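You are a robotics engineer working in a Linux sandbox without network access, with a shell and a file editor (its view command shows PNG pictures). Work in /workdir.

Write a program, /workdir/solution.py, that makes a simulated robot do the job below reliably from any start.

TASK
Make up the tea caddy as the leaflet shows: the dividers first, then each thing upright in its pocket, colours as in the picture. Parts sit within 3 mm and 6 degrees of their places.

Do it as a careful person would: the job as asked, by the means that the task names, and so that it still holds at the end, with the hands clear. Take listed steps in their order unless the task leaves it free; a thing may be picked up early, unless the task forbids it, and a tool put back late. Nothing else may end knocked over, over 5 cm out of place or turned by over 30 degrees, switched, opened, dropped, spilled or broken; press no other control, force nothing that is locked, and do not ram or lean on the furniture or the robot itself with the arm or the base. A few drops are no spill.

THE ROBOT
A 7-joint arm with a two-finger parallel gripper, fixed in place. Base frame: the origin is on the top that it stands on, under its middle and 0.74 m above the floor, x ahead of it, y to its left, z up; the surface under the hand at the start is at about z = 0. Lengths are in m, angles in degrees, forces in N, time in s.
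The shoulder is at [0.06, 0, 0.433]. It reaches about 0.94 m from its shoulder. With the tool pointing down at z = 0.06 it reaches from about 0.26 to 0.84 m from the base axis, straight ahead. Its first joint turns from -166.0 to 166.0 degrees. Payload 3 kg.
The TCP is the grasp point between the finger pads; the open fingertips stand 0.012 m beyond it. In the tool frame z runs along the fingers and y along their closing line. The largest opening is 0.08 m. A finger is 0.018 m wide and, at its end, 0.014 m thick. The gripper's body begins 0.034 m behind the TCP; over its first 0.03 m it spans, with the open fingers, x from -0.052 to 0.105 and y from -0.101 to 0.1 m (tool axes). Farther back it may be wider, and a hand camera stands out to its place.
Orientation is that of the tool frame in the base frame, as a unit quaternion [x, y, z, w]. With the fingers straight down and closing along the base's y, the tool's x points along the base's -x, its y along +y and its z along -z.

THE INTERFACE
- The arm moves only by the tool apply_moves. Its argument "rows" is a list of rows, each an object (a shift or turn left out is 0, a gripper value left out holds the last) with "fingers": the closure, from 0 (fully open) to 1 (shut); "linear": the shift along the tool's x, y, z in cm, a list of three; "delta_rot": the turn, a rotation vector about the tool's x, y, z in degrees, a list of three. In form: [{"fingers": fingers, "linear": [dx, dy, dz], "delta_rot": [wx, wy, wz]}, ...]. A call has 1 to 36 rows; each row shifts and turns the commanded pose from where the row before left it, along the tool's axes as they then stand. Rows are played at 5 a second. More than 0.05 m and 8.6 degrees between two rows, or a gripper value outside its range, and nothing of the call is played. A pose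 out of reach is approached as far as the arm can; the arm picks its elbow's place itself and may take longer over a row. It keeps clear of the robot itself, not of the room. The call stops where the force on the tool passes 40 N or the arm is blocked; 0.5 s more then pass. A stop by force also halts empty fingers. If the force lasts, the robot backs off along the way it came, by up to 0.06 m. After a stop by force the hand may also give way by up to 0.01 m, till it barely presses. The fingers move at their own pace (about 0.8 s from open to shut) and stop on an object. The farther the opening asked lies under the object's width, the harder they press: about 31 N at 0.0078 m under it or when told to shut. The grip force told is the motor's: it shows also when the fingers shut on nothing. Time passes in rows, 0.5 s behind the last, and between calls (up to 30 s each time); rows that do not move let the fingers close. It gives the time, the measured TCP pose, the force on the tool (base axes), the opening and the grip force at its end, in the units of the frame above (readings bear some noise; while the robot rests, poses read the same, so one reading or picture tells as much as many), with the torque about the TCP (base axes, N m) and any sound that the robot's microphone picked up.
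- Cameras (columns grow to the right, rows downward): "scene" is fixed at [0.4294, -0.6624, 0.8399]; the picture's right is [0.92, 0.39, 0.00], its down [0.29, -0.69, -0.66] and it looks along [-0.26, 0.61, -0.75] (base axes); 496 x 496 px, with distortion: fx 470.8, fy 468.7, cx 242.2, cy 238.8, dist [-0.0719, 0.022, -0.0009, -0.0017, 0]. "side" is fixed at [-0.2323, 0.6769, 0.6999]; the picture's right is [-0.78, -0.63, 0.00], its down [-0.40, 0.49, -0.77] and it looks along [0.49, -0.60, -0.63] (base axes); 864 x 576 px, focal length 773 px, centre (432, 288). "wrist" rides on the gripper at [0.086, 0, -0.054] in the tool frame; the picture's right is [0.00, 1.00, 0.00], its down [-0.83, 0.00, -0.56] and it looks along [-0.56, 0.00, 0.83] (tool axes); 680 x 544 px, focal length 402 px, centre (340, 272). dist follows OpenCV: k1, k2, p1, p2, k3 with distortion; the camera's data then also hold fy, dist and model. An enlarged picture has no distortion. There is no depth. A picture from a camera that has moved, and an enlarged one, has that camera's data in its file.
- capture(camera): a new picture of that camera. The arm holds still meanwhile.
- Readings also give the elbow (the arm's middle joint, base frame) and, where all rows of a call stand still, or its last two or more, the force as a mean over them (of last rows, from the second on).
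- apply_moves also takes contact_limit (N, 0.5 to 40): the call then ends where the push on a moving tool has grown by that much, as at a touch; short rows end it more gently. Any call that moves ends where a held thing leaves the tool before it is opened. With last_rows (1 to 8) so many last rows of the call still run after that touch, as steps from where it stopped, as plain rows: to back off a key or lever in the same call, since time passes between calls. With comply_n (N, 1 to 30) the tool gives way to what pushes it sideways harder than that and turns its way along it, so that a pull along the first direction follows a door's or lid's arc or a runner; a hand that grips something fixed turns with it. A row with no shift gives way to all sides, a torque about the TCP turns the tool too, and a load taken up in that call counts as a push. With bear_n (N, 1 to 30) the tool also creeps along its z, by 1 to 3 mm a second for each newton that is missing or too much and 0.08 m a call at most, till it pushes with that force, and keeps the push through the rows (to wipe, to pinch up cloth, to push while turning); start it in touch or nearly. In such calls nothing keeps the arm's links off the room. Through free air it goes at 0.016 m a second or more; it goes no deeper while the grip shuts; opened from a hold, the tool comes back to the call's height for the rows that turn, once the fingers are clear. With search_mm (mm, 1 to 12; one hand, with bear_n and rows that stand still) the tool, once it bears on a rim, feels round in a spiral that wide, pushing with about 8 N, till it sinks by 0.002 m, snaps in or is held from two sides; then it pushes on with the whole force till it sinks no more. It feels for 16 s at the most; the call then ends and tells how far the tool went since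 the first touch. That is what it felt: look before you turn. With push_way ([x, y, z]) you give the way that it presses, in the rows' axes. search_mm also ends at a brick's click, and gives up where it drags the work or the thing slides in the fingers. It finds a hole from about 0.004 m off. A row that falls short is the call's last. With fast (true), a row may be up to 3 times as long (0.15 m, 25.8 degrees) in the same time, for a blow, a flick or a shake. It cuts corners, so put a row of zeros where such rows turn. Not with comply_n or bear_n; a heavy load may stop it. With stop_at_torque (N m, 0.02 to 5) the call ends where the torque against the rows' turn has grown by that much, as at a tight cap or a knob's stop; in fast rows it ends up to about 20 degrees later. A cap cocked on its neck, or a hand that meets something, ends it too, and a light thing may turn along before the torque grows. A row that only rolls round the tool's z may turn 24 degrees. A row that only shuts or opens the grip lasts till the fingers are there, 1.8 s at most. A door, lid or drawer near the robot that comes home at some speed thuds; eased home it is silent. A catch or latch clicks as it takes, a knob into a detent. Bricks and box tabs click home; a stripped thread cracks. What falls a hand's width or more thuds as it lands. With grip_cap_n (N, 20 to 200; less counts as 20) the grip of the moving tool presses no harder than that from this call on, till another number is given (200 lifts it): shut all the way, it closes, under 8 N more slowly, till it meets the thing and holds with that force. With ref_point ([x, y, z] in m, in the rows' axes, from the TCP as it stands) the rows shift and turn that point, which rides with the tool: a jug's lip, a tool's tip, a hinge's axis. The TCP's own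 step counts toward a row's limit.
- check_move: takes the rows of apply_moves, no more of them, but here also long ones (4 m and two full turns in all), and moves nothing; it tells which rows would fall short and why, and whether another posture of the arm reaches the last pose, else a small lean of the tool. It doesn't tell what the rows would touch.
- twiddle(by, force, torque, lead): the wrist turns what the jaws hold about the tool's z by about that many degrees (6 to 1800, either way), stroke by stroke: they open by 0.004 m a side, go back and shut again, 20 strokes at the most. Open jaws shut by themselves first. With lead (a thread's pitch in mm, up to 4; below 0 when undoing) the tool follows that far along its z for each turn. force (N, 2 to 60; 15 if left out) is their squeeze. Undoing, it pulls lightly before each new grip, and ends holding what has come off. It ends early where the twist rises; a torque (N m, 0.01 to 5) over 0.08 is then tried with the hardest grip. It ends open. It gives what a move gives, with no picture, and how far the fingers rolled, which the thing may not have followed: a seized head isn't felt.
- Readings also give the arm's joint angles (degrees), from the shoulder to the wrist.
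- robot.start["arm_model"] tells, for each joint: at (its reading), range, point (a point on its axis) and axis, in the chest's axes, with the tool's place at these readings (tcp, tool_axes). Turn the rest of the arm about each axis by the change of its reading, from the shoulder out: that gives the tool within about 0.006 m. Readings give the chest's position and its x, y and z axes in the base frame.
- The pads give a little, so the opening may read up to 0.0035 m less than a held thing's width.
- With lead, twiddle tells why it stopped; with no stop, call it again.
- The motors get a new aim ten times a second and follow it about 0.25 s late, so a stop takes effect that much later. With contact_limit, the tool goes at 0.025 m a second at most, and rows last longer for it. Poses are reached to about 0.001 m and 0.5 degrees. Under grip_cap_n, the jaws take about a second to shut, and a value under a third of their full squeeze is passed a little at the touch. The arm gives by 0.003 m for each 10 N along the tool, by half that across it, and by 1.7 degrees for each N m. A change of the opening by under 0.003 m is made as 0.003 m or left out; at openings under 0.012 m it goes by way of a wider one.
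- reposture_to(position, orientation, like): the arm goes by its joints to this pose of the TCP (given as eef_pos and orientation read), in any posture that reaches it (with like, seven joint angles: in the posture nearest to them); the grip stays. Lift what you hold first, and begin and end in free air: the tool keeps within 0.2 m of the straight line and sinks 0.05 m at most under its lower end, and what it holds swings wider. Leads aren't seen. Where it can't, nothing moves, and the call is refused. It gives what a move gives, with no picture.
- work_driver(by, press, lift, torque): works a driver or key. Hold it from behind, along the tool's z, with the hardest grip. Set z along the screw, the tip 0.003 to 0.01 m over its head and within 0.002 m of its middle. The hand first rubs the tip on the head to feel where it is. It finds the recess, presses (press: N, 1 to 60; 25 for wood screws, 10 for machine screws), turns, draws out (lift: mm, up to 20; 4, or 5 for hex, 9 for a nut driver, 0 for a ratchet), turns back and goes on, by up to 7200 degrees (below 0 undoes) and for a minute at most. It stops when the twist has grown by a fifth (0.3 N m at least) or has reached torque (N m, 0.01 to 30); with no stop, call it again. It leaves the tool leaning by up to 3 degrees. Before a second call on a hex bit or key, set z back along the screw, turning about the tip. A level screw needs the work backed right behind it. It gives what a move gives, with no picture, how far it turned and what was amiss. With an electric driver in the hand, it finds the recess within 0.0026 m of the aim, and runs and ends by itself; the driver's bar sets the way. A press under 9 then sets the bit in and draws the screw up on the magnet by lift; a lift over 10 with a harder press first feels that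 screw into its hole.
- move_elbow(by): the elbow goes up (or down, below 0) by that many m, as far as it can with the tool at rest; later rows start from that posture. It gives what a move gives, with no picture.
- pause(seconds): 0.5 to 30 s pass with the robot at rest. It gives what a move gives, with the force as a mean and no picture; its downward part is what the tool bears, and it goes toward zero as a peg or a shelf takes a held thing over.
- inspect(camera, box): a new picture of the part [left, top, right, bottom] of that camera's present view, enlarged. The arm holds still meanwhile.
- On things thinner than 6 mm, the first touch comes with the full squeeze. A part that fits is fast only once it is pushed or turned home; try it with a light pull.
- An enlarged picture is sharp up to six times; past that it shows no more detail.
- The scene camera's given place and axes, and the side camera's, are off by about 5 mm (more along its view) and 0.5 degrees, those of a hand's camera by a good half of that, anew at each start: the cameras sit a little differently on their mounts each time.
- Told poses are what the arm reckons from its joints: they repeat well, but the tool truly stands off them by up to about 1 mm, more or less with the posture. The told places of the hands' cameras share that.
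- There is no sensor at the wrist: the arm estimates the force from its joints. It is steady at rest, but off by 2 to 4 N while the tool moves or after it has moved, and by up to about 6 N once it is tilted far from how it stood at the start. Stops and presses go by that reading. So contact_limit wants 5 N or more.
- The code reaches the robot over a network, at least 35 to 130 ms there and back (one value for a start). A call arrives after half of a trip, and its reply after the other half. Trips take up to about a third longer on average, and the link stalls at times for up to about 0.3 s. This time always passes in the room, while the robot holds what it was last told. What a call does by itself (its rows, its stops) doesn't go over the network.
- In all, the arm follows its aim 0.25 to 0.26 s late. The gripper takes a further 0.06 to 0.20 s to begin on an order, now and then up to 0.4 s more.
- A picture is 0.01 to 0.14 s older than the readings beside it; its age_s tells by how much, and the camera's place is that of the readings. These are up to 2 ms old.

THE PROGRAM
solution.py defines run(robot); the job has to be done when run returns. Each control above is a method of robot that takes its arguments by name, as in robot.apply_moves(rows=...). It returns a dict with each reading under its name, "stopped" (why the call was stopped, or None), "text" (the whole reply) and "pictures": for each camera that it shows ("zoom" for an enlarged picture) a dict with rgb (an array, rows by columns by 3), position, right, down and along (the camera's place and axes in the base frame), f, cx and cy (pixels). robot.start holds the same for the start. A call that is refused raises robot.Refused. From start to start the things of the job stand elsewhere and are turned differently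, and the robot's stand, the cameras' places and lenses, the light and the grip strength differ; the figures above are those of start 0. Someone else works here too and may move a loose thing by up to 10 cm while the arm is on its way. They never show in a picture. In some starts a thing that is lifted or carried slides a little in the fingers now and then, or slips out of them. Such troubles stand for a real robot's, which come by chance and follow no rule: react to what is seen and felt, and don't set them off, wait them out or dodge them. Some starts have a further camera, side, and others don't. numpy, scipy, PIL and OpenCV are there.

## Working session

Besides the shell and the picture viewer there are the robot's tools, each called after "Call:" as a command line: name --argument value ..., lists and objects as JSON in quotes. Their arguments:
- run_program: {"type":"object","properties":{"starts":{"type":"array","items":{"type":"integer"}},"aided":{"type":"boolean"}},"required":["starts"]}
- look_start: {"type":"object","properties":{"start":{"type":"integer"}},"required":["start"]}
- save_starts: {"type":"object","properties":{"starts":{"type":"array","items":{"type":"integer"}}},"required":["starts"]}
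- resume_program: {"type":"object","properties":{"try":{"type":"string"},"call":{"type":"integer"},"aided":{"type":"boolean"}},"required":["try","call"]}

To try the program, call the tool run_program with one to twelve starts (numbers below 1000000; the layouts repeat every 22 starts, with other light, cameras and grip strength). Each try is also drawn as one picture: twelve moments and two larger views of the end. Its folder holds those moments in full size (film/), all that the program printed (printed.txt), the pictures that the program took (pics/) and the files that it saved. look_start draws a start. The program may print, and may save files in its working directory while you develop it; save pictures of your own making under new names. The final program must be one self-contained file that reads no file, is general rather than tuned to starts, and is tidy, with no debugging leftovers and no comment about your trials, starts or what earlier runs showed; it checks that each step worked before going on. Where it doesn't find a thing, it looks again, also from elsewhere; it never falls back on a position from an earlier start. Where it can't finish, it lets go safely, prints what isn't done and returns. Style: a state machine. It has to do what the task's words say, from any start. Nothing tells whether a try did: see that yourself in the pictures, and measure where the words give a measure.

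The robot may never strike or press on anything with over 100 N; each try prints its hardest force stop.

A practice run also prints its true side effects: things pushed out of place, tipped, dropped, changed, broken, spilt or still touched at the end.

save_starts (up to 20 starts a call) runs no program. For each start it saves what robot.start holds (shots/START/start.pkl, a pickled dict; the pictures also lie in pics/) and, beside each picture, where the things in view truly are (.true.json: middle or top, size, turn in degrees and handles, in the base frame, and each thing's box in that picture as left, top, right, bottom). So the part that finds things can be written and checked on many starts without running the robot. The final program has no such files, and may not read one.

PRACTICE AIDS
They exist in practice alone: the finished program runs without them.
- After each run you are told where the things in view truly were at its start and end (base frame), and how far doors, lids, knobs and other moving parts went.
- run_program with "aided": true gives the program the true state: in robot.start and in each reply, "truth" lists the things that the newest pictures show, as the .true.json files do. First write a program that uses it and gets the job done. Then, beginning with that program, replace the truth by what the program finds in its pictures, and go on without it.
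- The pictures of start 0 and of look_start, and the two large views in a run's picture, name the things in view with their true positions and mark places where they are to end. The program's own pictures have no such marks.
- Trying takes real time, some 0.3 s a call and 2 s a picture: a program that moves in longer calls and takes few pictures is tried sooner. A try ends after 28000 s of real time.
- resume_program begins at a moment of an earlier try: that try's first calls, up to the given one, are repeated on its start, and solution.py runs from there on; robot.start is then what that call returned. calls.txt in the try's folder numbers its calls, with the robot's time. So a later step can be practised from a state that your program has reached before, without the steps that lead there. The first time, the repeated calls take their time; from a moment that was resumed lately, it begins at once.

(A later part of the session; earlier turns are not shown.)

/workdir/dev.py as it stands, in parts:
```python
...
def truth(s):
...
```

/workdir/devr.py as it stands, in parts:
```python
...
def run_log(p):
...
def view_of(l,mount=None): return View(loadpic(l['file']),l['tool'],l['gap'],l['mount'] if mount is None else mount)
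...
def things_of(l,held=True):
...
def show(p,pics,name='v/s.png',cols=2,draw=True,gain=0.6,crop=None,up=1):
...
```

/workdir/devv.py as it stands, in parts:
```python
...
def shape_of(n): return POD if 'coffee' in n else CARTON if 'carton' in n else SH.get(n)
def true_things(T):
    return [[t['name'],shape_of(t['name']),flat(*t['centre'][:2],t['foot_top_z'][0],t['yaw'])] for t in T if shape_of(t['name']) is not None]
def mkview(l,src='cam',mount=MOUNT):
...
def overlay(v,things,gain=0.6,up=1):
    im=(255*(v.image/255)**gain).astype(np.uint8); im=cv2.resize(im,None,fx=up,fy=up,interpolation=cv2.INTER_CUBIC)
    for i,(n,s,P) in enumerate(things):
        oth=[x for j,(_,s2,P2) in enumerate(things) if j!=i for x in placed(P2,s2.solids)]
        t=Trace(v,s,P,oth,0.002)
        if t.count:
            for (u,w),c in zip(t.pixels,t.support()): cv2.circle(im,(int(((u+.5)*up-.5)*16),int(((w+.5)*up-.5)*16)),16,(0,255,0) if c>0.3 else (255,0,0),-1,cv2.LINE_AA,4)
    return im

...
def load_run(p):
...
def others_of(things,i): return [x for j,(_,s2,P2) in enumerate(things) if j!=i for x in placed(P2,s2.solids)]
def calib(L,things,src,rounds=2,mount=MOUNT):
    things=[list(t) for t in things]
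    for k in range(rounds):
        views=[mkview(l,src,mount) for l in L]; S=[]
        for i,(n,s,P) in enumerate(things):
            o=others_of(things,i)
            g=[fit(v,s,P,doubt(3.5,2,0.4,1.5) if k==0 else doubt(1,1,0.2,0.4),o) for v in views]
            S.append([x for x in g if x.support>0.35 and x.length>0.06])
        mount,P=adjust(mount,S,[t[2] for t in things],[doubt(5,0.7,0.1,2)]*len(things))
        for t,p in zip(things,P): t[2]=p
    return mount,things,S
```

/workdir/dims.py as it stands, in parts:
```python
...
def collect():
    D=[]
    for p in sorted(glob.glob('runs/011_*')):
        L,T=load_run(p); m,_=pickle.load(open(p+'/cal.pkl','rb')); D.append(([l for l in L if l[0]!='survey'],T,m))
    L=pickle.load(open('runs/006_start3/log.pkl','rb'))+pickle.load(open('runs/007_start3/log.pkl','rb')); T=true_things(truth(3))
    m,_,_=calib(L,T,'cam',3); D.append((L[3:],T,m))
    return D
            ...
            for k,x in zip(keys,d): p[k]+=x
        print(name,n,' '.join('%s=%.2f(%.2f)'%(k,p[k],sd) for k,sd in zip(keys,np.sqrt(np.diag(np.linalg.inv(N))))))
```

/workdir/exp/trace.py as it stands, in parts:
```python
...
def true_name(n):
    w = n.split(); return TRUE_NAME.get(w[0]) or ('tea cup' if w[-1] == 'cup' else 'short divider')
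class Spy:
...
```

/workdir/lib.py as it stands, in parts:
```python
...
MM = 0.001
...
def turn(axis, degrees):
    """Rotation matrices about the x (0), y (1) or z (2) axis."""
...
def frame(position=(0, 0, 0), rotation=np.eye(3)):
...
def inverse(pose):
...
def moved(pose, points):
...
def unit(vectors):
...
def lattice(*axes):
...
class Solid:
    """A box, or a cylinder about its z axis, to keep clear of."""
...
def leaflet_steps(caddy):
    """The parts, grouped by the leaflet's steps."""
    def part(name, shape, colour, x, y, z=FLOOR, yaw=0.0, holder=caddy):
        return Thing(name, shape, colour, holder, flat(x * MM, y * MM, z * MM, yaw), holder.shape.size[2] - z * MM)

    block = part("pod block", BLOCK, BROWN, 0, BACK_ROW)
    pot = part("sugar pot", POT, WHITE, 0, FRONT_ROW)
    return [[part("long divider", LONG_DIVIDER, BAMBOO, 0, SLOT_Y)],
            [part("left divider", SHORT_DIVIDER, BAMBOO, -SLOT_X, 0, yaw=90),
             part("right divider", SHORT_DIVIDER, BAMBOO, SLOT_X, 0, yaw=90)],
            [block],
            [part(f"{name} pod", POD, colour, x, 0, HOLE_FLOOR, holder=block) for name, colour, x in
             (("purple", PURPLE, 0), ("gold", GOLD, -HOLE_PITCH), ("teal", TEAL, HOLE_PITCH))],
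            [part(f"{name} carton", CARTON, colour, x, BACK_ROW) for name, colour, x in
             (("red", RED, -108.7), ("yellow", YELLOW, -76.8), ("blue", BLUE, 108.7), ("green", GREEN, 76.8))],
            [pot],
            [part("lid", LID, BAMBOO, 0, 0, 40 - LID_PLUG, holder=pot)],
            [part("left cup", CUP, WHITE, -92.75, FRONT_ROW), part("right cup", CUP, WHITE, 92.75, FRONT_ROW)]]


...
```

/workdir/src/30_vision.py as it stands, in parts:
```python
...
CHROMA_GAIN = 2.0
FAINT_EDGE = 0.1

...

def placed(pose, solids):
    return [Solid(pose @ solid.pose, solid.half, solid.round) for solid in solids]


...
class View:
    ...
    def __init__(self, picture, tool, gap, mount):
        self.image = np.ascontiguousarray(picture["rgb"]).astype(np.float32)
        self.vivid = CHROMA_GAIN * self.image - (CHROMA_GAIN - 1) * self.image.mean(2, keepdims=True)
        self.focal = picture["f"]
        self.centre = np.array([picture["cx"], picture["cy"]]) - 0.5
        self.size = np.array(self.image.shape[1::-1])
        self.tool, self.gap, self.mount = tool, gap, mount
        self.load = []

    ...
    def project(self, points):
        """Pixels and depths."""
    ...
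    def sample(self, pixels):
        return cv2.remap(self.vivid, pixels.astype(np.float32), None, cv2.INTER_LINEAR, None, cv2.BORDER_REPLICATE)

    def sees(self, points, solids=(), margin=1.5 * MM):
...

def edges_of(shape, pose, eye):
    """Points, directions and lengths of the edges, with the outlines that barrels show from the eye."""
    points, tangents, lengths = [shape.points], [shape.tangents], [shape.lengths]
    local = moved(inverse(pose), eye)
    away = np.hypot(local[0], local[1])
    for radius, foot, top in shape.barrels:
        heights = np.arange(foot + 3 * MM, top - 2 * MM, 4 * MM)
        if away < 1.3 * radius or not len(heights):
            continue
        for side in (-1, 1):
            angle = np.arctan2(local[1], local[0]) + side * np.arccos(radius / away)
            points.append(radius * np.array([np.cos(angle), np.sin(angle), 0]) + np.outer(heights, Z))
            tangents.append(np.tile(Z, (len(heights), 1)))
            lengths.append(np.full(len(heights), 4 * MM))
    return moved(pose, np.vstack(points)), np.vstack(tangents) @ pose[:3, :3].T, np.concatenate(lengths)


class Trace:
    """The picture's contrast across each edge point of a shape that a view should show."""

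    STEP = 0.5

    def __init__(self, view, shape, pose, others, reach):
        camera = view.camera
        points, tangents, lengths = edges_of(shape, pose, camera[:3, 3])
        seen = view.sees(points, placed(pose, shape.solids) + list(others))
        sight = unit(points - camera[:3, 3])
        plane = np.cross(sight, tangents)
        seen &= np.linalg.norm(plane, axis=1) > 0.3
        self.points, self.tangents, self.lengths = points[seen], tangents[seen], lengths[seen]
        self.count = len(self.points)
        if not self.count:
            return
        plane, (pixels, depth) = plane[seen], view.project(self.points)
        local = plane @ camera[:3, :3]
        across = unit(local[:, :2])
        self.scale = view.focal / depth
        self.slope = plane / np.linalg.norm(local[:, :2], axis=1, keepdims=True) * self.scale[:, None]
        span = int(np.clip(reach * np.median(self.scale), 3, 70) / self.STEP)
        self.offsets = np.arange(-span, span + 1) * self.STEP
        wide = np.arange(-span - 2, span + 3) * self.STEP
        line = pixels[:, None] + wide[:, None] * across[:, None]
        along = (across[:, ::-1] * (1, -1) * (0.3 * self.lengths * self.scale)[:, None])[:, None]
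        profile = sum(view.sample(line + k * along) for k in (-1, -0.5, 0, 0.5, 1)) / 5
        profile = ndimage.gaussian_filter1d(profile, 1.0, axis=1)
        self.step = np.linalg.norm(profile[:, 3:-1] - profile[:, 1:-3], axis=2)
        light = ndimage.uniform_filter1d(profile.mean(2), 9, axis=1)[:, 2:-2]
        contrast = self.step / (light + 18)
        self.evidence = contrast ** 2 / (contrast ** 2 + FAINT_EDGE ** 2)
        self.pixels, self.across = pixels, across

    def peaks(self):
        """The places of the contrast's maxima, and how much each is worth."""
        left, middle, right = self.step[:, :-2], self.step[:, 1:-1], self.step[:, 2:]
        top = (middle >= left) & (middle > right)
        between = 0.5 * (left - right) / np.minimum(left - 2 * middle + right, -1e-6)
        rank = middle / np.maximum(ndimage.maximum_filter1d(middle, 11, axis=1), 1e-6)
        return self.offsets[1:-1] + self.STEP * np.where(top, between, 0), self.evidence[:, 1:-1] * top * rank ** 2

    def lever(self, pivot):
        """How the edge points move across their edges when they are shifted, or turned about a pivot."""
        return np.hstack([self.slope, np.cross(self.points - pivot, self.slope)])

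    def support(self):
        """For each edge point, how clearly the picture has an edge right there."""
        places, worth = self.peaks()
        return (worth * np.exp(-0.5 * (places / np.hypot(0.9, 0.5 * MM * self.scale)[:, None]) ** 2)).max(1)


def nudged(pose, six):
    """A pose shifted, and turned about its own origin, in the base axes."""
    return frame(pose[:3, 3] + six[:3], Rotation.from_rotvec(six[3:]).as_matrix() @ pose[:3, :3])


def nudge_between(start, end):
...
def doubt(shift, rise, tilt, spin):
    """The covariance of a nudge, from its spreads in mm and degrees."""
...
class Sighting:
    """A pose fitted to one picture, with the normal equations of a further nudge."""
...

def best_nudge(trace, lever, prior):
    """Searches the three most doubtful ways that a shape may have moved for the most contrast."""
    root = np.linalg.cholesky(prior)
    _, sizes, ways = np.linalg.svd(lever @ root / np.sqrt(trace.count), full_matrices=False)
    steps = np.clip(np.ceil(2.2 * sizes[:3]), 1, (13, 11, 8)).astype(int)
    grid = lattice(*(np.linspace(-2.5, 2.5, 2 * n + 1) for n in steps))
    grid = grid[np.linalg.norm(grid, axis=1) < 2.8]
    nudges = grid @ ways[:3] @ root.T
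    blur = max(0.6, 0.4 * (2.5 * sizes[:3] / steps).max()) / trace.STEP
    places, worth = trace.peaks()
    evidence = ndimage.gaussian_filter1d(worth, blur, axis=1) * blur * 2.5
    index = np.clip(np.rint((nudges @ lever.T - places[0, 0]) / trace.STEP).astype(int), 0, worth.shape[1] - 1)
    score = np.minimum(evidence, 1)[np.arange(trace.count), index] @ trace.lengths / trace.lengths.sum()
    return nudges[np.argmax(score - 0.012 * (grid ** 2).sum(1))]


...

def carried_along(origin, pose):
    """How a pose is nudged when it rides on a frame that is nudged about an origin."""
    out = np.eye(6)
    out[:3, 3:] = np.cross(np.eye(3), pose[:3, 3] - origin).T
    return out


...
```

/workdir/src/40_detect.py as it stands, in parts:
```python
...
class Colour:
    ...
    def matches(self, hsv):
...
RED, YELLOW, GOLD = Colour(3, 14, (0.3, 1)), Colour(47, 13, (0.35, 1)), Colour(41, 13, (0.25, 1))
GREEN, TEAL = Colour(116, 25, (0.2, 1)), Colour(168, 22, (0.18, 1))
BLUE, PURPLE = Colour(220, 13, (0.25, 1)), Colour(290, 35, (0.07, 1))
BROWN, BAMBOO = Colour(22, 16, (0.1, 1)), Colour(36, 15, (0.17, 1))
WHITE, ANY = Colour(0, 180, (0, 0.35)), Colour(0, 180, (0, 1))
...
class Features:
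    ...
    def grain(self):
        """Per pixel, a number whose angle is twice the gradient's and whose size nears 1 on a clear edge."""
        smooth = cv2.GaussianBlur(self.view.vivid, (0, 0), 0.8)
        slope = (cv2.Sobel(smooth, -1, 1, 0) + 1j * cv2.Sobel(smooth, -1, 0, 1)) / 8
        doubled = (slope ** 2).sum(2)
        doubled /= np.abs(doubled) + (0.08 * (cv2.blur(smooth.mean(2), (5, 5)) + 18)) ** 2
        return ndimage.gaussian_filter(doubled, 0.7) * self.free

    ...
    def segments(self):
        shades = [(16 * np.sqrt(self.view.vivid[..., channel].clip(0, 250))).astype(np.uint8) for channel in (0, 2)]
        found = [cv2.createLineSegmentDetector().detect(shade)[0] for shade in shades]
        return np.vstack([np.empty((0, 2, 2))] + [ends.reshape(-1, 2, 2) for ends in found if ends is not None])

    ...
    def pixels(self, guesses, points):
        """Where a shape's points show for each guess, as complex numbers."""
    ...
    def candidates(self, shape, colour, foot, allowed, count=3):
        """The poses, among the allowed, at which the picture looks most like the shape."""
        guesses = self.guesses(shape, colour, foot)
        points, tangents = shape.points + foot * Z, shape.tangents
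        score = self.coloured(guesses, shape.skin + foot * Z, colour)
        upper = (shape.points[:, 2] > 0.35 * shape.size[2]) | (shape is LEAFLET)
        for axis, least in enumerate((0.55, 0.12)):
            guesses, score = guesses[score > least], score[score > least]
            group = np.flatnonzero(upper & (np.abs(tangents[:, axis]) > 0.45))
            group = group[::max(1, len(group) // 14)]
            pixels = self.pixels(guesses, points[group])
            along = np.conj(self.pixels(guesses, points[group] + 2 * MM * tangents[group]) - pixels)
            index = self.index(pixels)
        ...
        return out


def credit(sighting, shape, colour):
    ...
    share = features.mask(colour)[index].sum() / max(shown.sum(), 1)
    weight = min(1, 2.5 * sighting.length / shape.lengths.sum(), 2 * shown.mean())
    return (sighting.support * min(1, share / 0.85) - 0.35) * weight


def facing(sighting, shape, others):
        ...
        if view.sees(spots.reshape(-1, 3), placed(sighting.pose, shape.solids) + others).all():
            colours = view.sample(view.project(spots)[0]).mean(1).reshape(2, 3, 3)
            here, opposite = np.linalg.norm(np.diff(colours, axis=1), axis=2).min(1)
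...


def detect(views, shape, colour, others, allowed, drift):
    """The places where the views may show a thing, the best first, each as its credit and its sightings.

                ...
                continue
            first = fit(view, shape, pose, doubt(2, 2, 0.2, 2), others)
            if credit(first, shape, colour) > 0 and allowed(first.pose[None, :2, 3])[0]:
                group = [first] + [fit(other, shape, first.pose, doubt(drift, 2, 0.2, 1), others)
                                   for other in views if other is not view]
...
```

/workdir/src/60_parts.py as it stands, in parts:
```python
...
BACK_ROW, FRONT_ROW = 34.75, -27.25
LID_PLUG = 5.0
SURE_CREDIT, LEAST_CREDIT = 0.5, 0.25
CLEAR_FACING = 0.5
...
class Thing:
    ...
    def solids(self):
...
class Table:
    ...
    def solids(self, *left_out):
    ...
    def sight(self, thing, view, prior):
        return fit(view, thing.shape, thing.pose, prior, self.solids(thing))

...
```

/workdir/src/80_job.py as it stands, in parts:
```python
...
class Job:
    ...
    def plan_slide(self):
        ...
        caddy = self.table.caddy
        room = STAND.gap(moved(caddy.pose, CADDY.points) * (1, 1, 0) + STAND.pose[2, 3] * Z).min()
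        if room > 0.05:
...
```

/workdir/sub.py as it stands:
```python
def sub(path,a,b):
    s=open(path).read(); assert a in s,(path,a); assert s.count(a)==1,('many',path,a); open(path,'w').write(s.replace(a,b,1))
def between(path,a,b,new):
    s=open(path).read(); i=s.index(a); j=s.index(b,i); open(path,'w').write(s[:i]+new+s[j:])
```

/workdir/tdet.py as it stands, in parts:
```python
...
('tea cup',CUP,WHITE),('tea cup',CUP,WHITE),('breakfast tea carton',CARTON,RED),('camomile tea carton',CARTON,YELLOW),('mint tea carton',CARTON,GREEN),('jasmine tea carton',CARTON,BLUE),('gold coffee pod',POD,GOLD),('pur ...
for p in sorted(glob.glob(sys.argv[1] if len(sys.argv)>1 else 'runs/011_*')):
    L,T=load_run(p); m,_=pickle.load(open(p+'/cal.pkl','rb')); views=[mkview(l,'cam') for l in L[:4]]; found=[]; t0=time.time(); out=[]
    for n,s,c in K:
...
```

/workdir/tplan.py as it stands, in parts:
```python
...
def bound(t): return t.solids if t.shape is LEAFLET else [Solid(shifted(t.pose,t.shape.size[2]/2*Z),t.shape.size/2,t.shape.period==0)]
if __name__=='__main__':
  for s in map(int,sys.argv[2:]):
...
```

```bash
cd /workdir; cat > src/20_shapes.py <<'EOF'
# ------------------------------------------------------------------ shapes

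EDGE = np.dtype([("point", float, 3), ("tangent", float, 3), ("normals", float, (2, 3)),
                 ("length", float), ("bevel", float), ("trust", float), ("outline", bool)])
CREASE_TRUST = 0.35


def rectangle(length, width):
    return np.array([(-1, -1), (1, -1), (1, 1), (-1, 1)]) * (length / 2, width / 2)


class Shape:
    """The edges and the bulk of a thing, given in mm from the middle of its foot.

    It looks the same after a turn by its period; a round thing's period is 0.
    Its gaps are spots on an off-centre slot or notch, which tell how it faces.
    """

    def __init__(self, size, period, bevel=0.0, face=None):
        self.size, self.period, self.bevel = np.array(size) * MM, period, bevel * MM
        corners = np.c_[rectangle(*size[:2]), np.full(4, face or size[2])] * MM
        self.sides = [corners[:2], corners[1:3]] if period else []
        self.edges = np.zeros(0, EDGE)
        self.barrels, self.solids = [], []
        self.gaps, self.gap_axis = [], X

    def add(self, points, tangents, first, second, length, trust=1.0):
        """Points on an edge, with the outward normals of the two faces that meet there."""
        edges = np.zeros(len(points), EDGE)
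        edges["point"], edges["tangent"], edges["length"] = points * MM, tangents, length * MM
        edges["normals"][:, 0], edges["normals"][:, 1] = first, second
        edges["bevel"], edges["trust"] = self.bevel, trust
        self.edges = np.r_[self.edges, edges]
        return self

    def line(self, start, end, first, second, step=4.0):
        span = np.subtract(end, start)
        length = np.linalg.norm(span)
        count = max(3, round(length / step))
        shares = np.linspace(0, 1, count + 2)[1:-1]
        return self.add(start + np.outer(shares, span), span / length, first, second, length / count)

    def prism(self, corners, low, high, axes=np.eye(3), hollow=False):
        """A polygon, counterclockwise in the first two axes, drawn out along the third as a body or a cavity."""
        corners, way = np.asarray(corners, float), -1 if hollow else 1
        runs = unit(np.roll(corners, -1, 0) - corners)
        normals = way * runs[:, ::-1] * (1, -1) @ axes[:2]
        for index, corner in enumerate(corners @ axes[:2]):
            following = corners[(index + 1) % len(corners)] @ axes[:2]
            for level, side in ((high, 1), (low, -1)):
                self.line(corner + level * axes[2], following + level * axes[2], normals[index], side * axes[2])
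            if normals[index - 1] @ (following - corner) < 0:
                self.line(corner + low * axes[2], corner + high * axes[2], normals[index - 1], normals[index])
        return self

    def ring(self, diameter, z, x=0.0, top=True, hollow=False, trust=1.0):
        count = round(np.pi * diameter / 3.5)
        turns = turn(2, np.arange(count) * 360 / count)
        return self.add(turns @ X * diameter / 2 + (x, 0, z), turns @ Y, turns @ (-X if hollow else X),
                        Z if top else -Z, np.pi * diameter / count, trust)

    def bulk(self, low, high):
        low, high = np.minimum(low, high) * MM, np.maximum(low, high) * MM
        self.solids.append(Solid(frame((low + high) / 2), (high - low) / 2))
        return self

    def box(self, length, width, foot, top):
        return self.prism(rectangle(length, width), foot, top).bulk((-length / 2, -width / 2, foot),
                                                                    (length / 2, width / 2, top))

    def barrel(self, diameter, foot, top, trust=1.0):
        self.barrels.append((diameter / 2 * MM, foot * MM, top * MM, trust))
        half = np.array([diameter, diameter, top - foot]) / 2 * MM
        self.solids.append(Solid(frame((0, 0, (foot + top) / 2 * MM)), half, round=True))
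        return self

    def walls(self, outer, inner, floor, top):
        """The bulk of an open box."""
        for side in (-0.5, 0.5):
            self.bulk((side * inner[0], -outer[1] / 2, 0), (side * outer[0], outer[1] / 2, top))
            self.bulk((-outer[0] / 2, side * inner[1], 0), (outer[0] / 2, side * outer[1], top))
        return self.bulk((-outer[0] / 2, -outer[1] / 2, 0), (outer[0] / 2, outer[1] / 2, floor))

    @cached_property
    def skin(self):
        """Points just under the top faces, where the thing's colour shows best."""
        points = []
        for solid in self.solids[:4]:
            spots = lattice([-0.6, 0, 0.6], [-0.55, 0.55], [0.9]) if solid.round else lattice(
                [-0.9, -0.3, 0.3, 0.9], [-0.4, 0.4], [0.9])
            points.append(moved(solid.pose, spots[:, [1, 0, 2] if solid.half[1] > solid.half[0] else [0, 1, 2]]
                                * solid.half))
        points = np.vstack(points)
        return points if len(points) <= 16 else points[::2]

    def edges_from(self, eye):
        """The edges that face an eye, each where its bevel shows, and the outlines of the barrels."""
        sight = unit(eye - self.edges["point"])
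        turned = np.einsum("nkj,nj->nk", self.edges["normals"], sight)
        edges, outward = self.edges.copy(), self.edges["normals"].sum(1)
        edges["outline"] = turned.min(1) < 0
        grazed = unit(np.cross(edges["tangent"], sight))
        grazed *= np.sign((grazed * outward).sum(1, keepdims=True))
        edges["point"] += edges["bevel"][:, None] * (np.where(edges["outline"][:, None], grazed, unit(outward)) - outward)
        edges["trust"] *= np.where(edges["outline"], 1, CREASE_TRUST)
        found = [edges[np.where(edges["outline"], turned.max(1) > 0, turned.min(1) > 0.04)]]
        away = np.hypot(*eye[:2])
        for radius, foot, top, trust in self.barrels:
            heights = np.arange(foot + 3 * MM, top - 2 * MM, 4 * MM)
            for side in (-1, 1) if away > 1.3 * radius else ():
                outward = turn(2, np.degrees(np.arctan2(eye[1], eye[0]) + side * np.arccos(radius / away))) @ X
                found.append(np.array([(radius * outward + height * Z, Z, (outward, outward), 4 * MM, 0, trust, True)
                                       for height in heights], EDGE))
        return np.concatenate(found)


SLOT_X, SLOT_Y, SLOT_WIDTH, SLOT_DEPTH = 58.0, 7.5, 6.0, 4.0
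FLOOR, RIM = 10.0, 32.0
HOLE_PITCH, HOLE_FLOOR = 35.0, 18.0
LID_PLUG = 5.0


def slotted(start, end, middles, depth):
    """The corners along one side of a polygon, with slots that go so deep to its right."""
    start, along = np.array(start, float), unit(np.subtract(end, start))
    corners = [start]
    for middle in middles:
        for run, out in ((-0.5, 0), (-0.5, 1), (0.5, 1), (0.5, 0)):
            corners.append((start + end) / 2 + (middle + run * SLOT_WIDTH) * along + out * depth * along[::-1] * (1, -1))
    return corners


def caddy_shape():
    """Its x runs to the right and its y to the back, seen from the brass plate."""
    shape = Shape((268, 137, RIM), 360, bevel=0.5).prism(rectangle(268, 137), 0, RIM)
    inner, slots = rectangle(250, 119), ((-SLOT_X, SLOT_X), (SLOT_Y,), (-SLOT_X, SLOT_X), (-SLOT_Y,))
    shape.prism([corner for side in range(4) for corner in
                 slotted(inner[side], inner[(side + 1) % 4], slots[side], SLOT_DEPTH)], FLOOR, RIM, hollow=True)
    shape.walls((268, 137), (250, 119), FLOOR, RIM)
    for side in (-1, 1):
        across = SLOT_Y + np.array([-1, 0, 1])
        shape.gaps += [lattice([side * 125.2], across, [17, 21, 25, 29]) * MM,
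                       lattice(side * np.array([126.3, 127, 127.7]), across, [RIM]) * MM]
    shape.gap_axis = Y
    return shape


def divider_shape(length, notches_under=(), notches_over=()):
    shape, end = Shape((length, 5, 22), 360 if notches_under else 180, bevel=1.0), length / 2
    corners = (slotted((-end, 0), (end, 0), notches_under, -11) + [(end, 0)]
               + slotted((end, 22), (-end, 22), notches_over, -11) + [(-end, 22)])
    shape.prism(corners, -2.5, 2.5, np.array([X, Z, Y]))
    stops = [-end] + [x + side * SLOT_WIDTH / 2 for x in notches_under + notches_over for side in (-1, 1)] + [end]
    for index, (a, b) in enumerate(pairwise(stops)):
        shape.bulk((a, -2.5, 11 if index % 2 and notches_under else 0), (b, 2.5, 11 if index % 2 and notches_over else 22))
    shape.gaps = [lattice(x + np.array([-1, 0, 1]), [y], [2.5, 4.5, 6.5, 8.5]) * MM
                  for x in notches_under for y in (-2.5, 2.5)]
    return shape


def block_shape():
    shape = Shape((109, 48, 34), 180).box(109, 48, 0, 34)
    for x in (-HOLE_PITCH, 0, HOLE_PITCH):
        shape.ring(32, 34, x, hollow=True)
    return shape


def leaflet_shape():
    """A board that leans back by 30 degrees from its foot, on a stand."""
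    corners = np.array([(-210, 0, 4), (210, 0, 4), (210, 150, 264), (-210, 150, 264)])
    shape, front = Shape((420, 195, 265), 360), turn(0, 60) @ Z
    for start, end in zip(corners, np.roll(corners, -1, 0)):
        outward = np.cross(unit(end - start), front)
        shape.line(start, end, unit(outward + 9 * front), unit(outward - 9 * front), 12)
    shape.sides = [corners[:2] * MM, corners[2:] * MM]
    shape.solids.append(Solid(frame((0, 0.101, 0.119), turn(0, 60)), (0.21, 0.15, 0.03)))
    return shape


CADDY = caddy_shape()
LONG_DIVIDER = divider_shape(257, notches_over=(-SLOT_X, SLOT_X))
SHORT_DIVIDER = divider_shape(126, notches_under=(SLOT_Y,))
BLOCK = block_shape()
POD = (Shape((34, 34, 32.5), 0).ring(34, 32.5).ring(30.5, 0, top=False, trust=0.3)
       .barrel(30.7, 0, 31, trust=0.3).barrel(34, 31, 32.5))
CARTON = Shape((31, 48, 64), 180, bevel=0.5).box(31, 48, 0, 64)
POT = (Shape((108, 58, 40), 180, bevel=0.5).prism(rectangle(108, 58), 0, 40)
       .prism(rectangle(100, 50), 27, 40, hollow=True).walls((108, 58), (100, 50), 27, 40))
LID = (Shape((108, 58, 28), 180, bevel=1.0, face=11).box(108, 58, LID_PLUG, 11)
       .ring(16, 28, trust=0.5).barrel(16, 11, 27, trust=0.5))
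CUP = (Shape((57, 57, 62), 0, bevel=1.0).ring(56.5, 62).ring(50.5, 62, hollow=True).ring(56.5, 0, top=False)
       .barrel(56.5, 0, 61.5))
LEAFLET = leaflet_shape()
TUB = Shape((260, 132, 63), 180).box(260, 132, 0, 62)


EOF
python3 - <<'EOF'
from sub import *
p='src/30_vision.py'
sub(p,'''def placed(pose, solids):''','''def vivid(rgb):
    return CHROMA_GAIN * rgb - (CHROMA_GAIN - 1) * rgb.mean(-1, keepdims=True)


def placed(pose, solids):''')
sub(p,'''        self.vivid = CHROMA_GAIN * self.image - (CHROMA_GAIN - 1) * self.image.mean(2, keepdims=True)
''','')
sub(p,'cv2.remap(self.vivid,','cv2.remap(self.image,')
between(p,'def edges_of(','def nudged(','''class Trace:
    """The picture across each edge point of a shape that a view should show, and where it has edges.

    An edge is worth more if it is clear and has the thing's colour on its inner side only.
    """

    STEP = 0.5

    def __init__(self, view, shape, colour, pose, others, reach):
        camera = view.camera
        edges = shape.edges_from(moved(inverse(pose), camera[:3, 3]))
        points = moved(pose, edges["point"])
        plane = np.cross(unit(points - camera[:3, 3]), edges["tangent"] @ pose[:3, :3].T)
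        seen = view.sees(points, placed(pose, shape.solids) + list(others)) & (np.linalg.norm(plane, axis=1) > 0.3)
        self.edges, self.points, self.count = edges[seen], points[seen], seen.sum()
        if self.count < 8:
            return
        outward = self.edges["normals"].sum(1) @ pose[:3, :3].T
        plane = plane[seen] * np.where((plane[seen] * outward).sum(1, keepdims=True) < 0, -1, 1)
        self.pixels, depth = view.project(self.points)
        across = plane @ camera[:3, :2]
        self.scale = view.focal / depth
        self.slope = plane / np.linalg.norm(across, axis=1, keepdims=True) * self.scale[:, None]
        self.weights = self.edges["length"] * self.edges["trust"]
        self.error = np.hypot(0.7, (0.25 * MM + np.where(self.edges["outline"], 0, 0.5 * self.edges["bevel"])) * self.scale)
        self.read(view, colour, unit(across), reach)

    def read(self, view, colour, across, reach):
        """Finds the maxima of the contrast along the lines across the edge points, going outward."""
        millimetre = np.median(self.scale) * MM / self.STEP
        strip = 3 + int(0.8 * millimetre)
        span = int(np.clip(reach / MM * millimetre, 6, 160))
        offsets = np.arange(-span - strip - 2, span + strip + 3) * self.STEP
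        line = self.pixels[:, None] + offsets[:, None] * across[:, None]
        along = (across[:, ::-1] * (1, -1) * (0.35 * self.edges["length"] * self.scale)[:, None])[:, None]
        profile = sum(view.sample(line + share * along) for share in np.linspace(-1, 1, 7)) / 7
        profile = ndimage.gaussian_filter1d(profile, 1.0, axis=1)
        step = np.linalg.norm(np.gradient(vivid(profile), axis=1), axis=2) * 2
        alike = ndimage.uniform_filter1d(colour.matches(cv2.cvtColor(profile, cv2.COLOR_RGB2HSV)) * 1.0, strip, axis=1)
        inner, outer = (np.roll(alike, side * (2 + strip // 2), axis=1) for side in (1, -1))
        outline = self.edges["outline"][:, None]
        fitting = 0.2 + 0.8 * np.where(outline, inner, np.maximum(inner, outer))
        merit = step * fitting * (1 - 0.6 * outer * outline)
        rank = merit / np.maximum(ndimage.maximum_filter1d(merit, 11 + 2 * int(millimetre), axis=1), 1e-6)
        light = ndimage.uniform_filter1d(profile.mean(2), 9, axis=1)
        contrast = np.maximum(step - np.quantile(step, 0.3), 0) / (light + 14)
        left, right = np.roll(step, 1, axis=1), np.roll(step, -1, axis=1)
        top = (step >= left) & (step > right)
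        between = np.where(top, 0.5 * (left - right) / np.minimum(left - 2 * step + right, -1e-6), 0)
        inside = np.abs(offsets) <= span * self.STEP
        self.places = (offsets + self.STEP * between)[:, inside]
        self.worth = (top * fitting * rank ** 1.5 * contrast ** 2 / (contrast ** 2 + FAINT_EDGE ** 2))[:, inside]

    def lever(self, pivot):
        """How the edge points move across their edges when they are shifted, or turned about a pivot."""
        return np.hstack([self.slope, np.cross(self.points - pivot, self.slope)])

    def match(self, shifts, width):
        """For each edge point shifted so, the place of the picture's edge that suits it best and how well it does."""
        merit = self.worth * np.exp(-0.5 * ((self.places - shifts[:, None]) / (width * self.error)[:, None]) ** 2)
        best = np.arange(self.count), merit.argmax(1)
        return self.places[best], merit[best]

    def shares(self, lever):
        """Weights for the edge points under which the few that alone fix a way of moving count too."""
        normal = (lever.T * self.weights) @ lever
        leverage = self.weights * (lever * np.linalg.solve(normal + 0.01 * np.eye(6), lever.T).T).sum(1)
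        return (self.weights / self.weights.sum() + leverage / leverage.sum()) / 2


''')
between(p,'def best_nudge(','def carried_along(','''def likely_nudges(trace, lever, root, shares):
    """Searches the three most doubtful ways that a shape may have moved for the best matches."""
    _, sizes, ways = np.linalg.svd(lever @ root * np.sqrt(shares)[:, None], full_matrices=False)
    steps = np.clip(np.ceil(2.2 * sizes[:3]), 1, (13, 11, 8)).astype(int)
    axes = [np.linspace(-2.7, 2.7, 2 * count + 1) for count in steps]
    grid = lattice(*axes)
    nudges = grid @ ways[:3] @ root.T
    blur = max(0.8, 0.4 * (2.7 * sizes[:3] / steps).max()) / trace.STEP
    evidence = np.minimum(ndimage.gaussian_filter1d(trace.worth, blur, axis=1) * blur * 2.5, 1).astype(np.float32)
    middle = evidence.shape[1] // 2
    index = np.clip((nudges @ lever.T / trace.STEP + middle + 0.5).astype(int), 0, 2 * middle)
    score = evidence[np.arange(trace.count), index] @ shares - SURPRISE * (grid ** 2).sum(1)
    peaks = score == ndimage.maximum_filter(score.reshape([len(axis) for axis in axes]), 3).ravel()
    return nudges[peaks][np.argsort(-score[peaks])[:4]]


def fit(view, shape, colour, guess, prior, others=()):
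    """Fits a shape to a picture, near a guess whose covariance is the prior."""
    pose, root, stiffness = guess, np.linalg.cholesky(prior), np.linalg.inv(prior)
    spread = np.sqrt(np.diag(prior))
    reach = 3 * (spread[:3].max() + spread[3:].max() * shape.size.max() / 2) + MM
    for searching, widths in ((True, (3, 2.2, 1.6, 1.2)), (False, (1.6, 1.2, 1)), (False, (1, 1))):
        trace = Trace(view, shape, colour, pose, others, reach if searching else 2 * MM)
        if trace.count < 8:
            return Sighting(view, guess, np.zeros((6, 6)), np.zeros(6), 0.0, 0.0)
        lever, back, results = trace.lever(pose[:3, 3]), nudge_between(pose, guess), []
        shares = trace.shares(lever @ root / trace.error[:, None])
        for change in likely_nudges(trace, lever, root, shares) if searching else [np.zeros(6)]:
            for width in widths:
                places, found = trace.match(lever @ change, width)
                weighted = lever.T * found * trace.weights / (4 * MM) / trace.error ** 2
                normal, moment = weighted @ lever, weighted @ places
                change = np.linalg.solve(normal + stiffness, moment + stiffness @ back)
            support = trace.match(lever @ change, width)[1] @ shares
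            results.append((support - SURPRISE * (change - back) @ stiffness @ (change - back),
                            Sighting(view, nudged(pose, change), normal, moment - normal @ change,
                                     support, trace.weights.sum())))
        best = max(results, key=lambda result: result[0])[1]
        pose = best.pose
    return best


''')
sub(p,'FAINT_EDGE = 0.1','FAINT_EDGE = 0.08\nSURPRISE = 0.006')
p='src/40_detect.py'
sub(p,'cv2.GaussianBlur(self.view.vivid, (0, 0), 0.8)','cv2.GaussianBlur(vivid(self.view.image), (0, 0), 0.8)')
sub(p,'''        shades = [(16 * np.sqrt(self.view.vivid[..., channel].clip(0, 250))).astype(np.uint8) for channel in (0, 2)]
        found = [cv2.createLineSegmentDetector().detect(shade)[0] for shade in shades]''','''        shades = (16 * np.sqrt(vivid(self.view.image).clip(0, 250))).astype(np.uint8)
        found = [cv2.createLineSegmentDetector().detect(shades[..., channel].copy())[0] for channel in (0, 2)]''')
sub(p,'points, tangents = shape.points + foot * Z, shape.tangents','points, tangents = shape.edges["point"] + foot * Z, shape.edges["tangent"]')
sub(p,'upper = (shape.points[:, 2] > 0.35 * shape.size[2]) | (shape is LEAFLET)','upper = shape.edges["normals"][..., 2].max(1) > 0.3')
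sub(p,'2.5 * sighting.length / shape.lengths.sum()','5 * sighting.length / (shape.edges["length"] @ shape.edges["trust"])')
sub(p,'colours = view.sample(view.project(spots)[0])','colours = vivid(view.sample(view.project(spots)[0]))')
sub(p,'fit(view, shape, pose,','fit(view, shape, colour, pose,')
sub(p,'fit(other, shape, first.pose,','fit(other, shape, colour, first.pose,')
p='src/60_parts.py'
sub(p,'LID_PLUG = 5.0\n','')
sub(p,'fit(view, thing.shape, thing.pose,','fit(view, thing.shape, thing.colour, thing.pose,')
sub('src/80_job.py','CADDY.points','CADDY.edges["point"]')
p='devv.py'
sub(p,"t=Trace(v,s,P,oth,0.002)\n        if t.count:\n            for (u,w),c in zip(t.pixels,t.support()): cv2.circle(im,(int(((u+.5)*up-.5)*16),int(((w+.5)*up-.5)*16)),16,(0,255,0) if c>0.3 else (255,0,0),-1,cv2.LINE_AA,4)",
"t=Trace(v,s,colour_of(n),P,oth,0.002)\n        if t.count>=8:\n            for (u,w),c,o in zip(t.pixels,t.match(np.zeros(t.count),1)[1],t.edges['outline']): cv2.circle(im,(int(((u+.5)*up-.5)*16),int(((w+.5)*up-.5)*16)),20 if o else 13,((0,255,0) if o else (0,255,255)) if c>0.3 else (255,0,0) if o else (255,0,255),-1,cv2.LINE_AA,4)")
sub(p,"def true_things(","""def colour_of(n):
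    for k,c in (('breakfast',RED),('red',RED),('camomile',YELLOW),('yellow',YELLOW),('mint',GREEN),('green',GREEN),('jasmine',BLUE),('blue',BLUE),('gold',GOLD),('purple',PURPLE),('teal',TEAL),('divider',BAMBOO),('lid',BAMBOO),('caddy',BROWN),('block',BROWN),('tub',TEAL),('leaflet',ANY)):
        if k in n: return c
    return WHITE
def true_things(""")
sub(p,"fit(v,s,P,doubt(3.5","fit(v,s,colour_of(n),P,doubt(3.5")
EOF
./build.sh; python3 - <<EOF
from devr import *
show('runs/013_start8',[61,68,256,262],gain=0.7)
EOF
```

```text
(no output)
```

View /workdir/v/s.png

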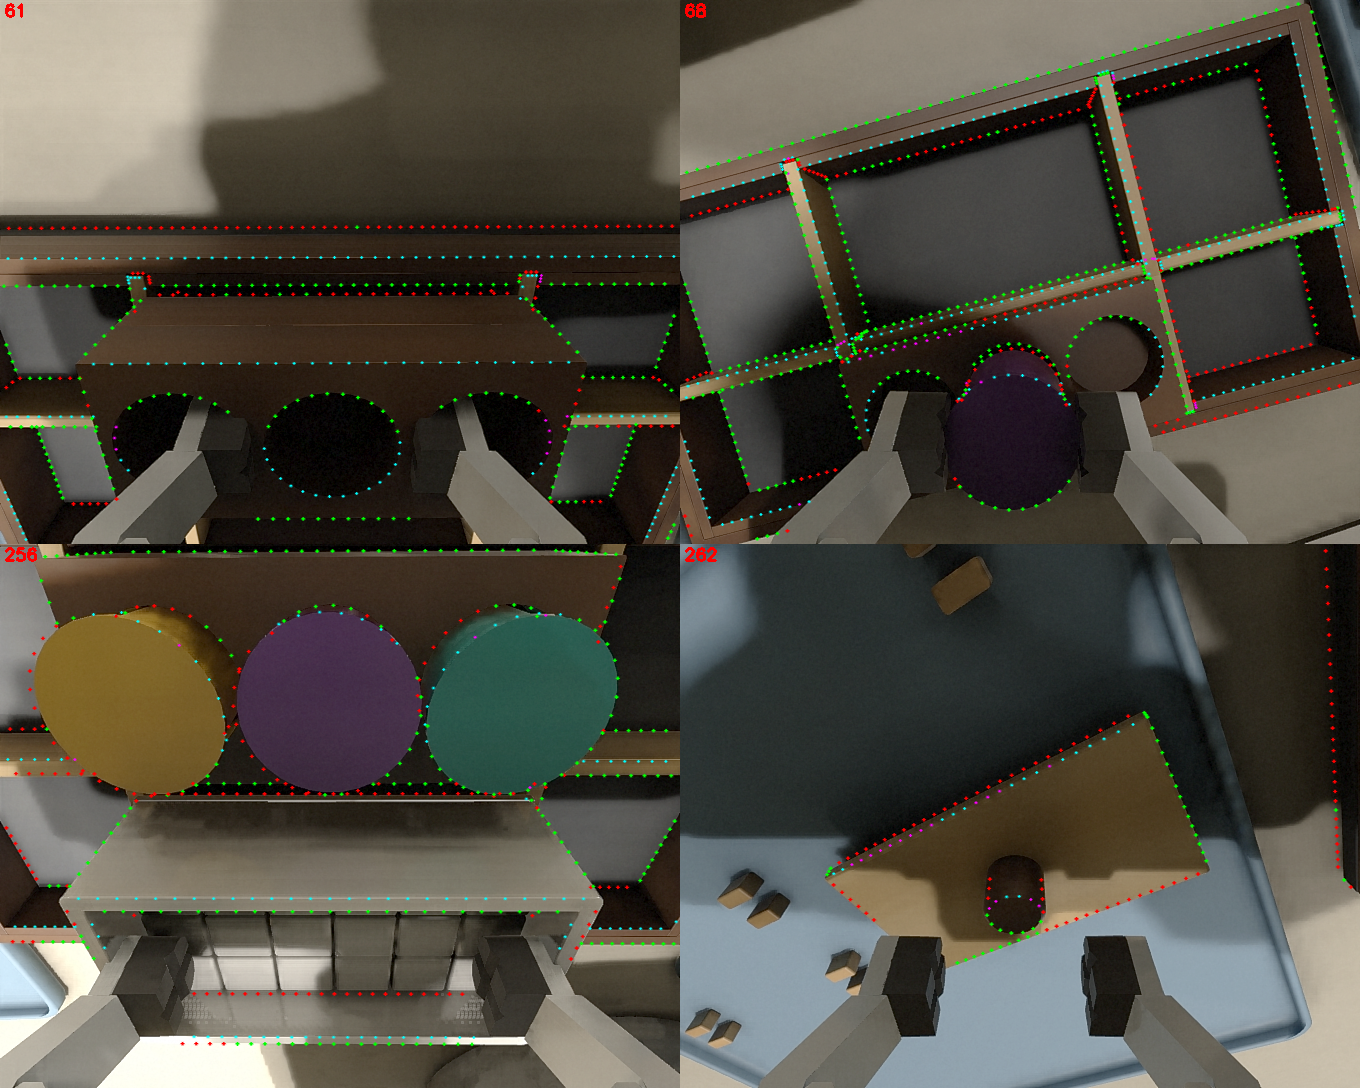

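```bash
cd /workdir; cat > dims2.py <<'EOF'
from devr import *
import sys
def caddy(p):
    s=Shape((268,137,32),360,bevel=p['r']).prism(rectangle(268,p['W']),p['foot'],32)
    inner,slots=rectangle(p['Li'],p['Wi']),((-p['sx'],p['sx']),(p['sy'],),(-p['sx'],p['sx']),(-p['sy'],))
    s.bevel=p['ri']*MM
    s.prism([c for k in range(4) for c in slotted(inner[k],inner[(k+1)%4],slots[k],4.01)],p['floor'],p['Hi'],hollow=True)
    return s.walls((268,137),(250,119),9.5,31.8)
def div(p,top):
    s=Shape((p['L'],5,22),180,bevel=p['r']); e=p['L']/2
    c=slotted((-e,0),(e,0),() if top else (p['nx'],),-p['nz'])+[(e,0)]+slotted((e,p['H']),(-e,p['H']),(-p['nx'],p['nx']) if top else (),-p['nz'])+[(-e,p['H'])]
    s.prism(c,-p['T']/2,p['T']/2,np.array([X,Z,Y])); s.solids=(LONG_DIVIDER if top else SHORT_DIVIDER).solids; return s
def block(p):
    s=Shape((109,48,34),180,bevel=p['r']).box(109,p['W'],p['foot'],34); s.bevel=0
    for x in (-1,0,1): s.ring(p['d'],p['Hh'],x*p['pitch'],hollow=True).ring(p['d'],p['hf'],x*p['pitch'],hollow=True,top=False)
    s.solids=[]; s.bulk((-54.5,-24,0),(54.5,24,15)); return s
def pod(p): return Shape((34,34,32.5),0).ring(34,32.5).ring(p['df'],p['foot'],top=False).barrel(p['d1'],0,17).barrel(p['d2'],14,31).barrel(34,31,32.5)
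def pot(p): return Shape((108,58,40),180,bevel=p['r']).prism(rectangle(108,p['W']),p['foot'],40).prism(rectangle(p['Li'],p['Wi']),p['sugar'],40,hollow=True).walls((108,58),(100,50),26,40)
def lid(p):
    s=Shape((108,58,28),180,bevel=p['r']).box(108,p['W'],p['foot'],p['H']); s.bevel=0
    return s.ring(p['d'],p['Hk']).ring(p['df'],p['H'],top=False).barrel(p['dk'],11,26.5)
def cup(p): return Shape((56,56,62),0,bevel=p['r']).ring(p['d'],62).ring(p['di'],p['Hi'],hollow=True).ring(p['df'],p['foot'],top=False).barrel(p['db'],0,60)
def carton(p): return Shape((31,48,64),180,bevel=p['r']).box(p['L'],48,p['foot'],64)
M={'caddy':(caddy,dict(r=.5,ri=.5,W=137,foot=0,Li=250,Wi=119,floor=10,Hi=32,sx=58,sy=7.5)),
'long divider':(lambda p:div(p,True),dict(r=1,L=257,T=5,H=22,nx=58,nz=11)),
'short divider':(lambda p:div(p,False),dict(r=1,L=126,T=5,H=22,nx=7.5,nz=11)),
'block':(block,dict(r=.2,W=48,foot=0,d=32,Hh=34,hf=18,pitch=35)),
'pod':(pod,dict(df=30.5,foot=0,d1=30.7,d2=30.7)),
'pot':(pot,dict(r=.5,W=58,foot=0,Li=100,Wi=50,sugar=27)),
'lid':(lid,dict(r=1,W=58,foot=6,H=10.5,d=16,Hk=28,dk=17,df=17)),
'cup':(cup,dict(r=1,d=56.5,di=50.5,Hi=62,df=56.5,foot=0,db=56.5)),
'carton':(carton,dict(r=.5,L=31,foot=0))}
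def key(n):
    for k in ('caddy','long divider','block','carton','lid','pot','cup','pod'):
        if k in n: return k
    return 'short divider' if 'divider' in n else None
def collect():
    D=[]
    for p in sorted(glob.glob('runs/011_*')):
        L,T=load_run(p); m,_=pickle.load(open(p+'/cal.pkl','rb'))
        D+=[(mkview(l,'cam',m),T,None,doubt(1.5,0.8,0.15,0.7)) for l in L if l[0]!='survey']
    L=pickle.load(open('runs/006_start3/log.pkl','rb'))+pickle.load(open('runs/007_start3/log.pkl','rb')); T=true_things(truth(3))
    m,_,_=calib(L,T,'cam',3); D+=[(mkview(l,'cam',m),T,None,doubt(1.5,0.8,0.15,0.7)) for l in L[3:]]
    return D
def close(runs):
    for p,ks in runs:
        L=run_log(p)
        for k in ks:
            l=L.get(k)
            if l is None or l['truth'] is None: continue
            T=[t for t in true_things(l['truth'])]; v=view_of(l)
            # shift truth into the told frame by the caddy
            yield v,things_of(l),l['part'],doubt(1.5,1.5,0.7,0.7)
if __name__=='__main__':
    import itertools
    D=collect() if 'far' in sys.argv else []
    C=[('runs/013_start8',list(range(14,100,2))+list(range(251,267))),('runs/013_start3',range(18,34))]
    for name,(make,p) in M.items():
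        if name.split()[0] not in sys.argv and 'all' not in sys.argv: continue
        p=dict(p); keys=list(p)
        for it in range(3):
            s=make(p); ds=[make({**p,k:p[k]+1e-3}) for k in keys]; nk=len(keys); N=np.eye(nk)/1.5**2; b=np.zeros(nk); n=0; sup=[]
            for v,T,part,pr in itertools.chain(D,close(C) if 'near' in sys.argv else []):
                for i,(nm,_,P) in enumerate(T):
                    if key(nm)!=name or (part and nm!=part and name not in('caddy','block')): continue
                    o=others_of(T,i); c=colour_of(nm); g=fit(v,s,c,P,pr,o)
                    if g.support<0.4 or g.length<0.06: continue
                    t=Trace(v,s,c,g.pose,o,0.003)
                    if t.count<8 or np.median(t.scale)<1400: continue
                    eye=moved(inverse(g.pose),v.camera[:3,3]); cols=[]
                    for d in ds:
                        q=d.edges_from(eye)['point']; df=q[None]-t.edges['point'][:,None]; j=(df**2).sum(2).argmin(1); df=df[np.arange(t.count),j]; df[np.abs(df).max(1)>1e-5]=0
                        cols.append((df@g.pose[:3,:3].T*t.slope).sum(1)/1e-3)
                    pl,w=t.match(np.zeros(t.count),1.6 if it else 2.5); wt=w*t.weights/0.004/t.error**2
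                    J=np.hstack([np.stack(cols,1),t.lever(g.pose[:3,3])]); H=(J.T*wt)@J; h=(J.T*wt)@pl; K=np.linalg.inv(pr); H[nk:,nk:]+=K; h[nk:]+=K@nudge_between(g.pose,P)
                    Hi=np.linalg.inv(H[nk:,nk:]); N+=H[:nk,:nk]-H[:nk,nk:]@Hi@H[nk:,:nk]; b+=h[:nk]-H[:nk,nk:]@Hi@h[nk:]; n+=1; sup.append(g.support)
            d=np.linalg.solve(N,b)
            for k,x in zip(keys,d): p[k]+=x
        print(name,n,'sup %.2f'%np.mean(sup),' '.join('%s=%.2f(%.2f)'%(k,p[k],sd) for k,sd in zip(keys,np.sqrt(np.diag(np.linalg.inv(N))))),flush=True)
EOF
(time python3 - all far < dims2.py) > /tmp/a.txt 2>&1 & (time python3 - all near < dims2.py) > /tmp/b.txt 2>&1; wait; cat /tmp/a.txt /tmp/b.txt
```

```text
caddy 6 sup 0.91 r=-0.16(0.57) ri=0.16(0.24) W=136.87(0.08) foot=1.40(1.45) Li=250.23(0.17) Wi=119.15(0.12) floor=10.24(0.41) Hi=32.22(0.40) sx=58.07(0.11) sy=7.41(0.10)
long divider 12 sup 0.78 r=0.43(0.14) L=257.69(0.28) T=4.90(0.07) H=20.60(0.12) nx=58.22(0.08) nz=10.35(0.21)
short divider 19 sup 0.76 r=0.34(0.21) L=126.15(0.15) T=5.01(0.10) H=21.16(0.16) nx=7.51(0.08) nz=10.35(0.20)
block 9 sup 0.73 r=-1.39(0.29) W=47.46(0.07) foot=10.63(1.29) d=32.52(0.06) Hh=32.12(0.42) hf=16.52(0.45) pitch=35.68(0.06)
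pod 1 sup 0.69 df=28.88(0.49) foot=-1.21(0.53) d1=30.71(0.31) d2=31.03(0.29)
pot 13 sup 0.80 r=-0.39(0.11) W=57.71(0.05) foot=2.10(0.24) Li=100.70(0.12) Wi=50.53(0.07) sugar=24.35(1.50)
lid 12 sup 0.81 r=0.20(0.24) W=57.99(0.08) foot=7.02(0.35) H=11.13(0.38) d=15.44(0.13) Hk=27.63(0.34) dk=17.79(0.12) df=17.19(0.14)
cup 6 sup 0.84 r=0.18(0.36) d=57.21(0.16) di=50.70(0.20) Hi=62.00(0.14) df=52.12(1.22) foot=-1.60(1.10) db=56.41(0.13)
carton 8 sup 0.81 r=0.35(0.20) L=31.00(0.11) foot=0.87(0.26)

real	0m53.725s
user	0m53.230s
sys	0m0.656s
caddy 51 sup 0.73 r=-0.72(0.11) ri=0.15(0.07) W=136.58(0.05) foot=4.04(0.18) Li=250.45(0.07) Wi=119.15(0.05) floor=10.40(0.05) Hi=32.32(0.05) sx=58.10(0.04) sy=7.46(0.05)
long divider 19 sup 0.90 r=-0.25(0.47) L=255.18(1.50) T=5.01(0.04) H=21.15(0.57) nx=56.73(0.28) nz=4.07(0.64)
short divider 16 sup 0.84 r=0.03(0.45) L=125.28(0.61) T=4.97(0.05) H=22.24(0.48) nx=9.71(1.25) nz=11.11(1.46)
block 31 sup 0.64 r=-0.02(0.17) W=47.68(0.05) foot=1.48(0.15) d=31.98(0.04) Hh=34.02(0.07) hf=18.10(0.09) pitch=35.36(0.04)
pod 15 sup 0.76 df=30.91(0.20) foot=2.51(0.34) d1=31.00(0.17) d2=31.50(0.16)
pot 9 sup 0.74 r=0.80(0.35) W=57.30(0.16) foot=0.38(0.14) Li=98.59(0.36) Wi=49.59(0.31) sugar=25.42(0.17)
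lid 6 sup 0.87 r=1.15(0.56) W=58.21(0.27) foot=6.40(0.52) H=11.56(0.56) d=15.02(0.18) Hk=27.74(0.51) dk=17.72(0.22) df=17.56(0.28)
numpy/_core/fromnumeric.py:3860: RuntimeWarning: Mean of empty slice.
  return _methods._mean(a, axis=axis, dtype=dtype,
numpy/_core/_methods.py:144: RuntimeWarning: invalid value encountered in scalar divide
  ret = ret.dtype.type(ret / rcount)
cup 0 sup nan r=1.00(1.50) d=56.50(1.50) di=50.50(1.50) Hi=62.00(1.50) df=56.50(1.50) foot=0.00(1.50) db=56.50(1.50)
carton 2 sup 0.80 r=0.05(0.81) L=30.90(0.43) foot=0.76(0.53)

real	1m20.121s
user	1m24.988s
sys	0m0.886s
```

```bash
cd /workdir; python3 - <<EOF
from devr import *
L=run_log('runs/013_start8'); ims=[]
for k,crop in ((61,(0,200,220,330)),(60,(0,100,440,360)),(262,(100,170,540,430)),(265,(100,170,540,430))):
    v=view_of(L[k]); im=(255*(v.image/255)**0.5).astype(np.uint8)[crop[1]:crop[3],crop[0]:crop[2]]
    ims.append(cv2.resize(im,(660,390),interpolation=cv2.INTER_CUBIC))
grid(ims,2,'v/s.png')
EOF
```

```text
(no output)
```

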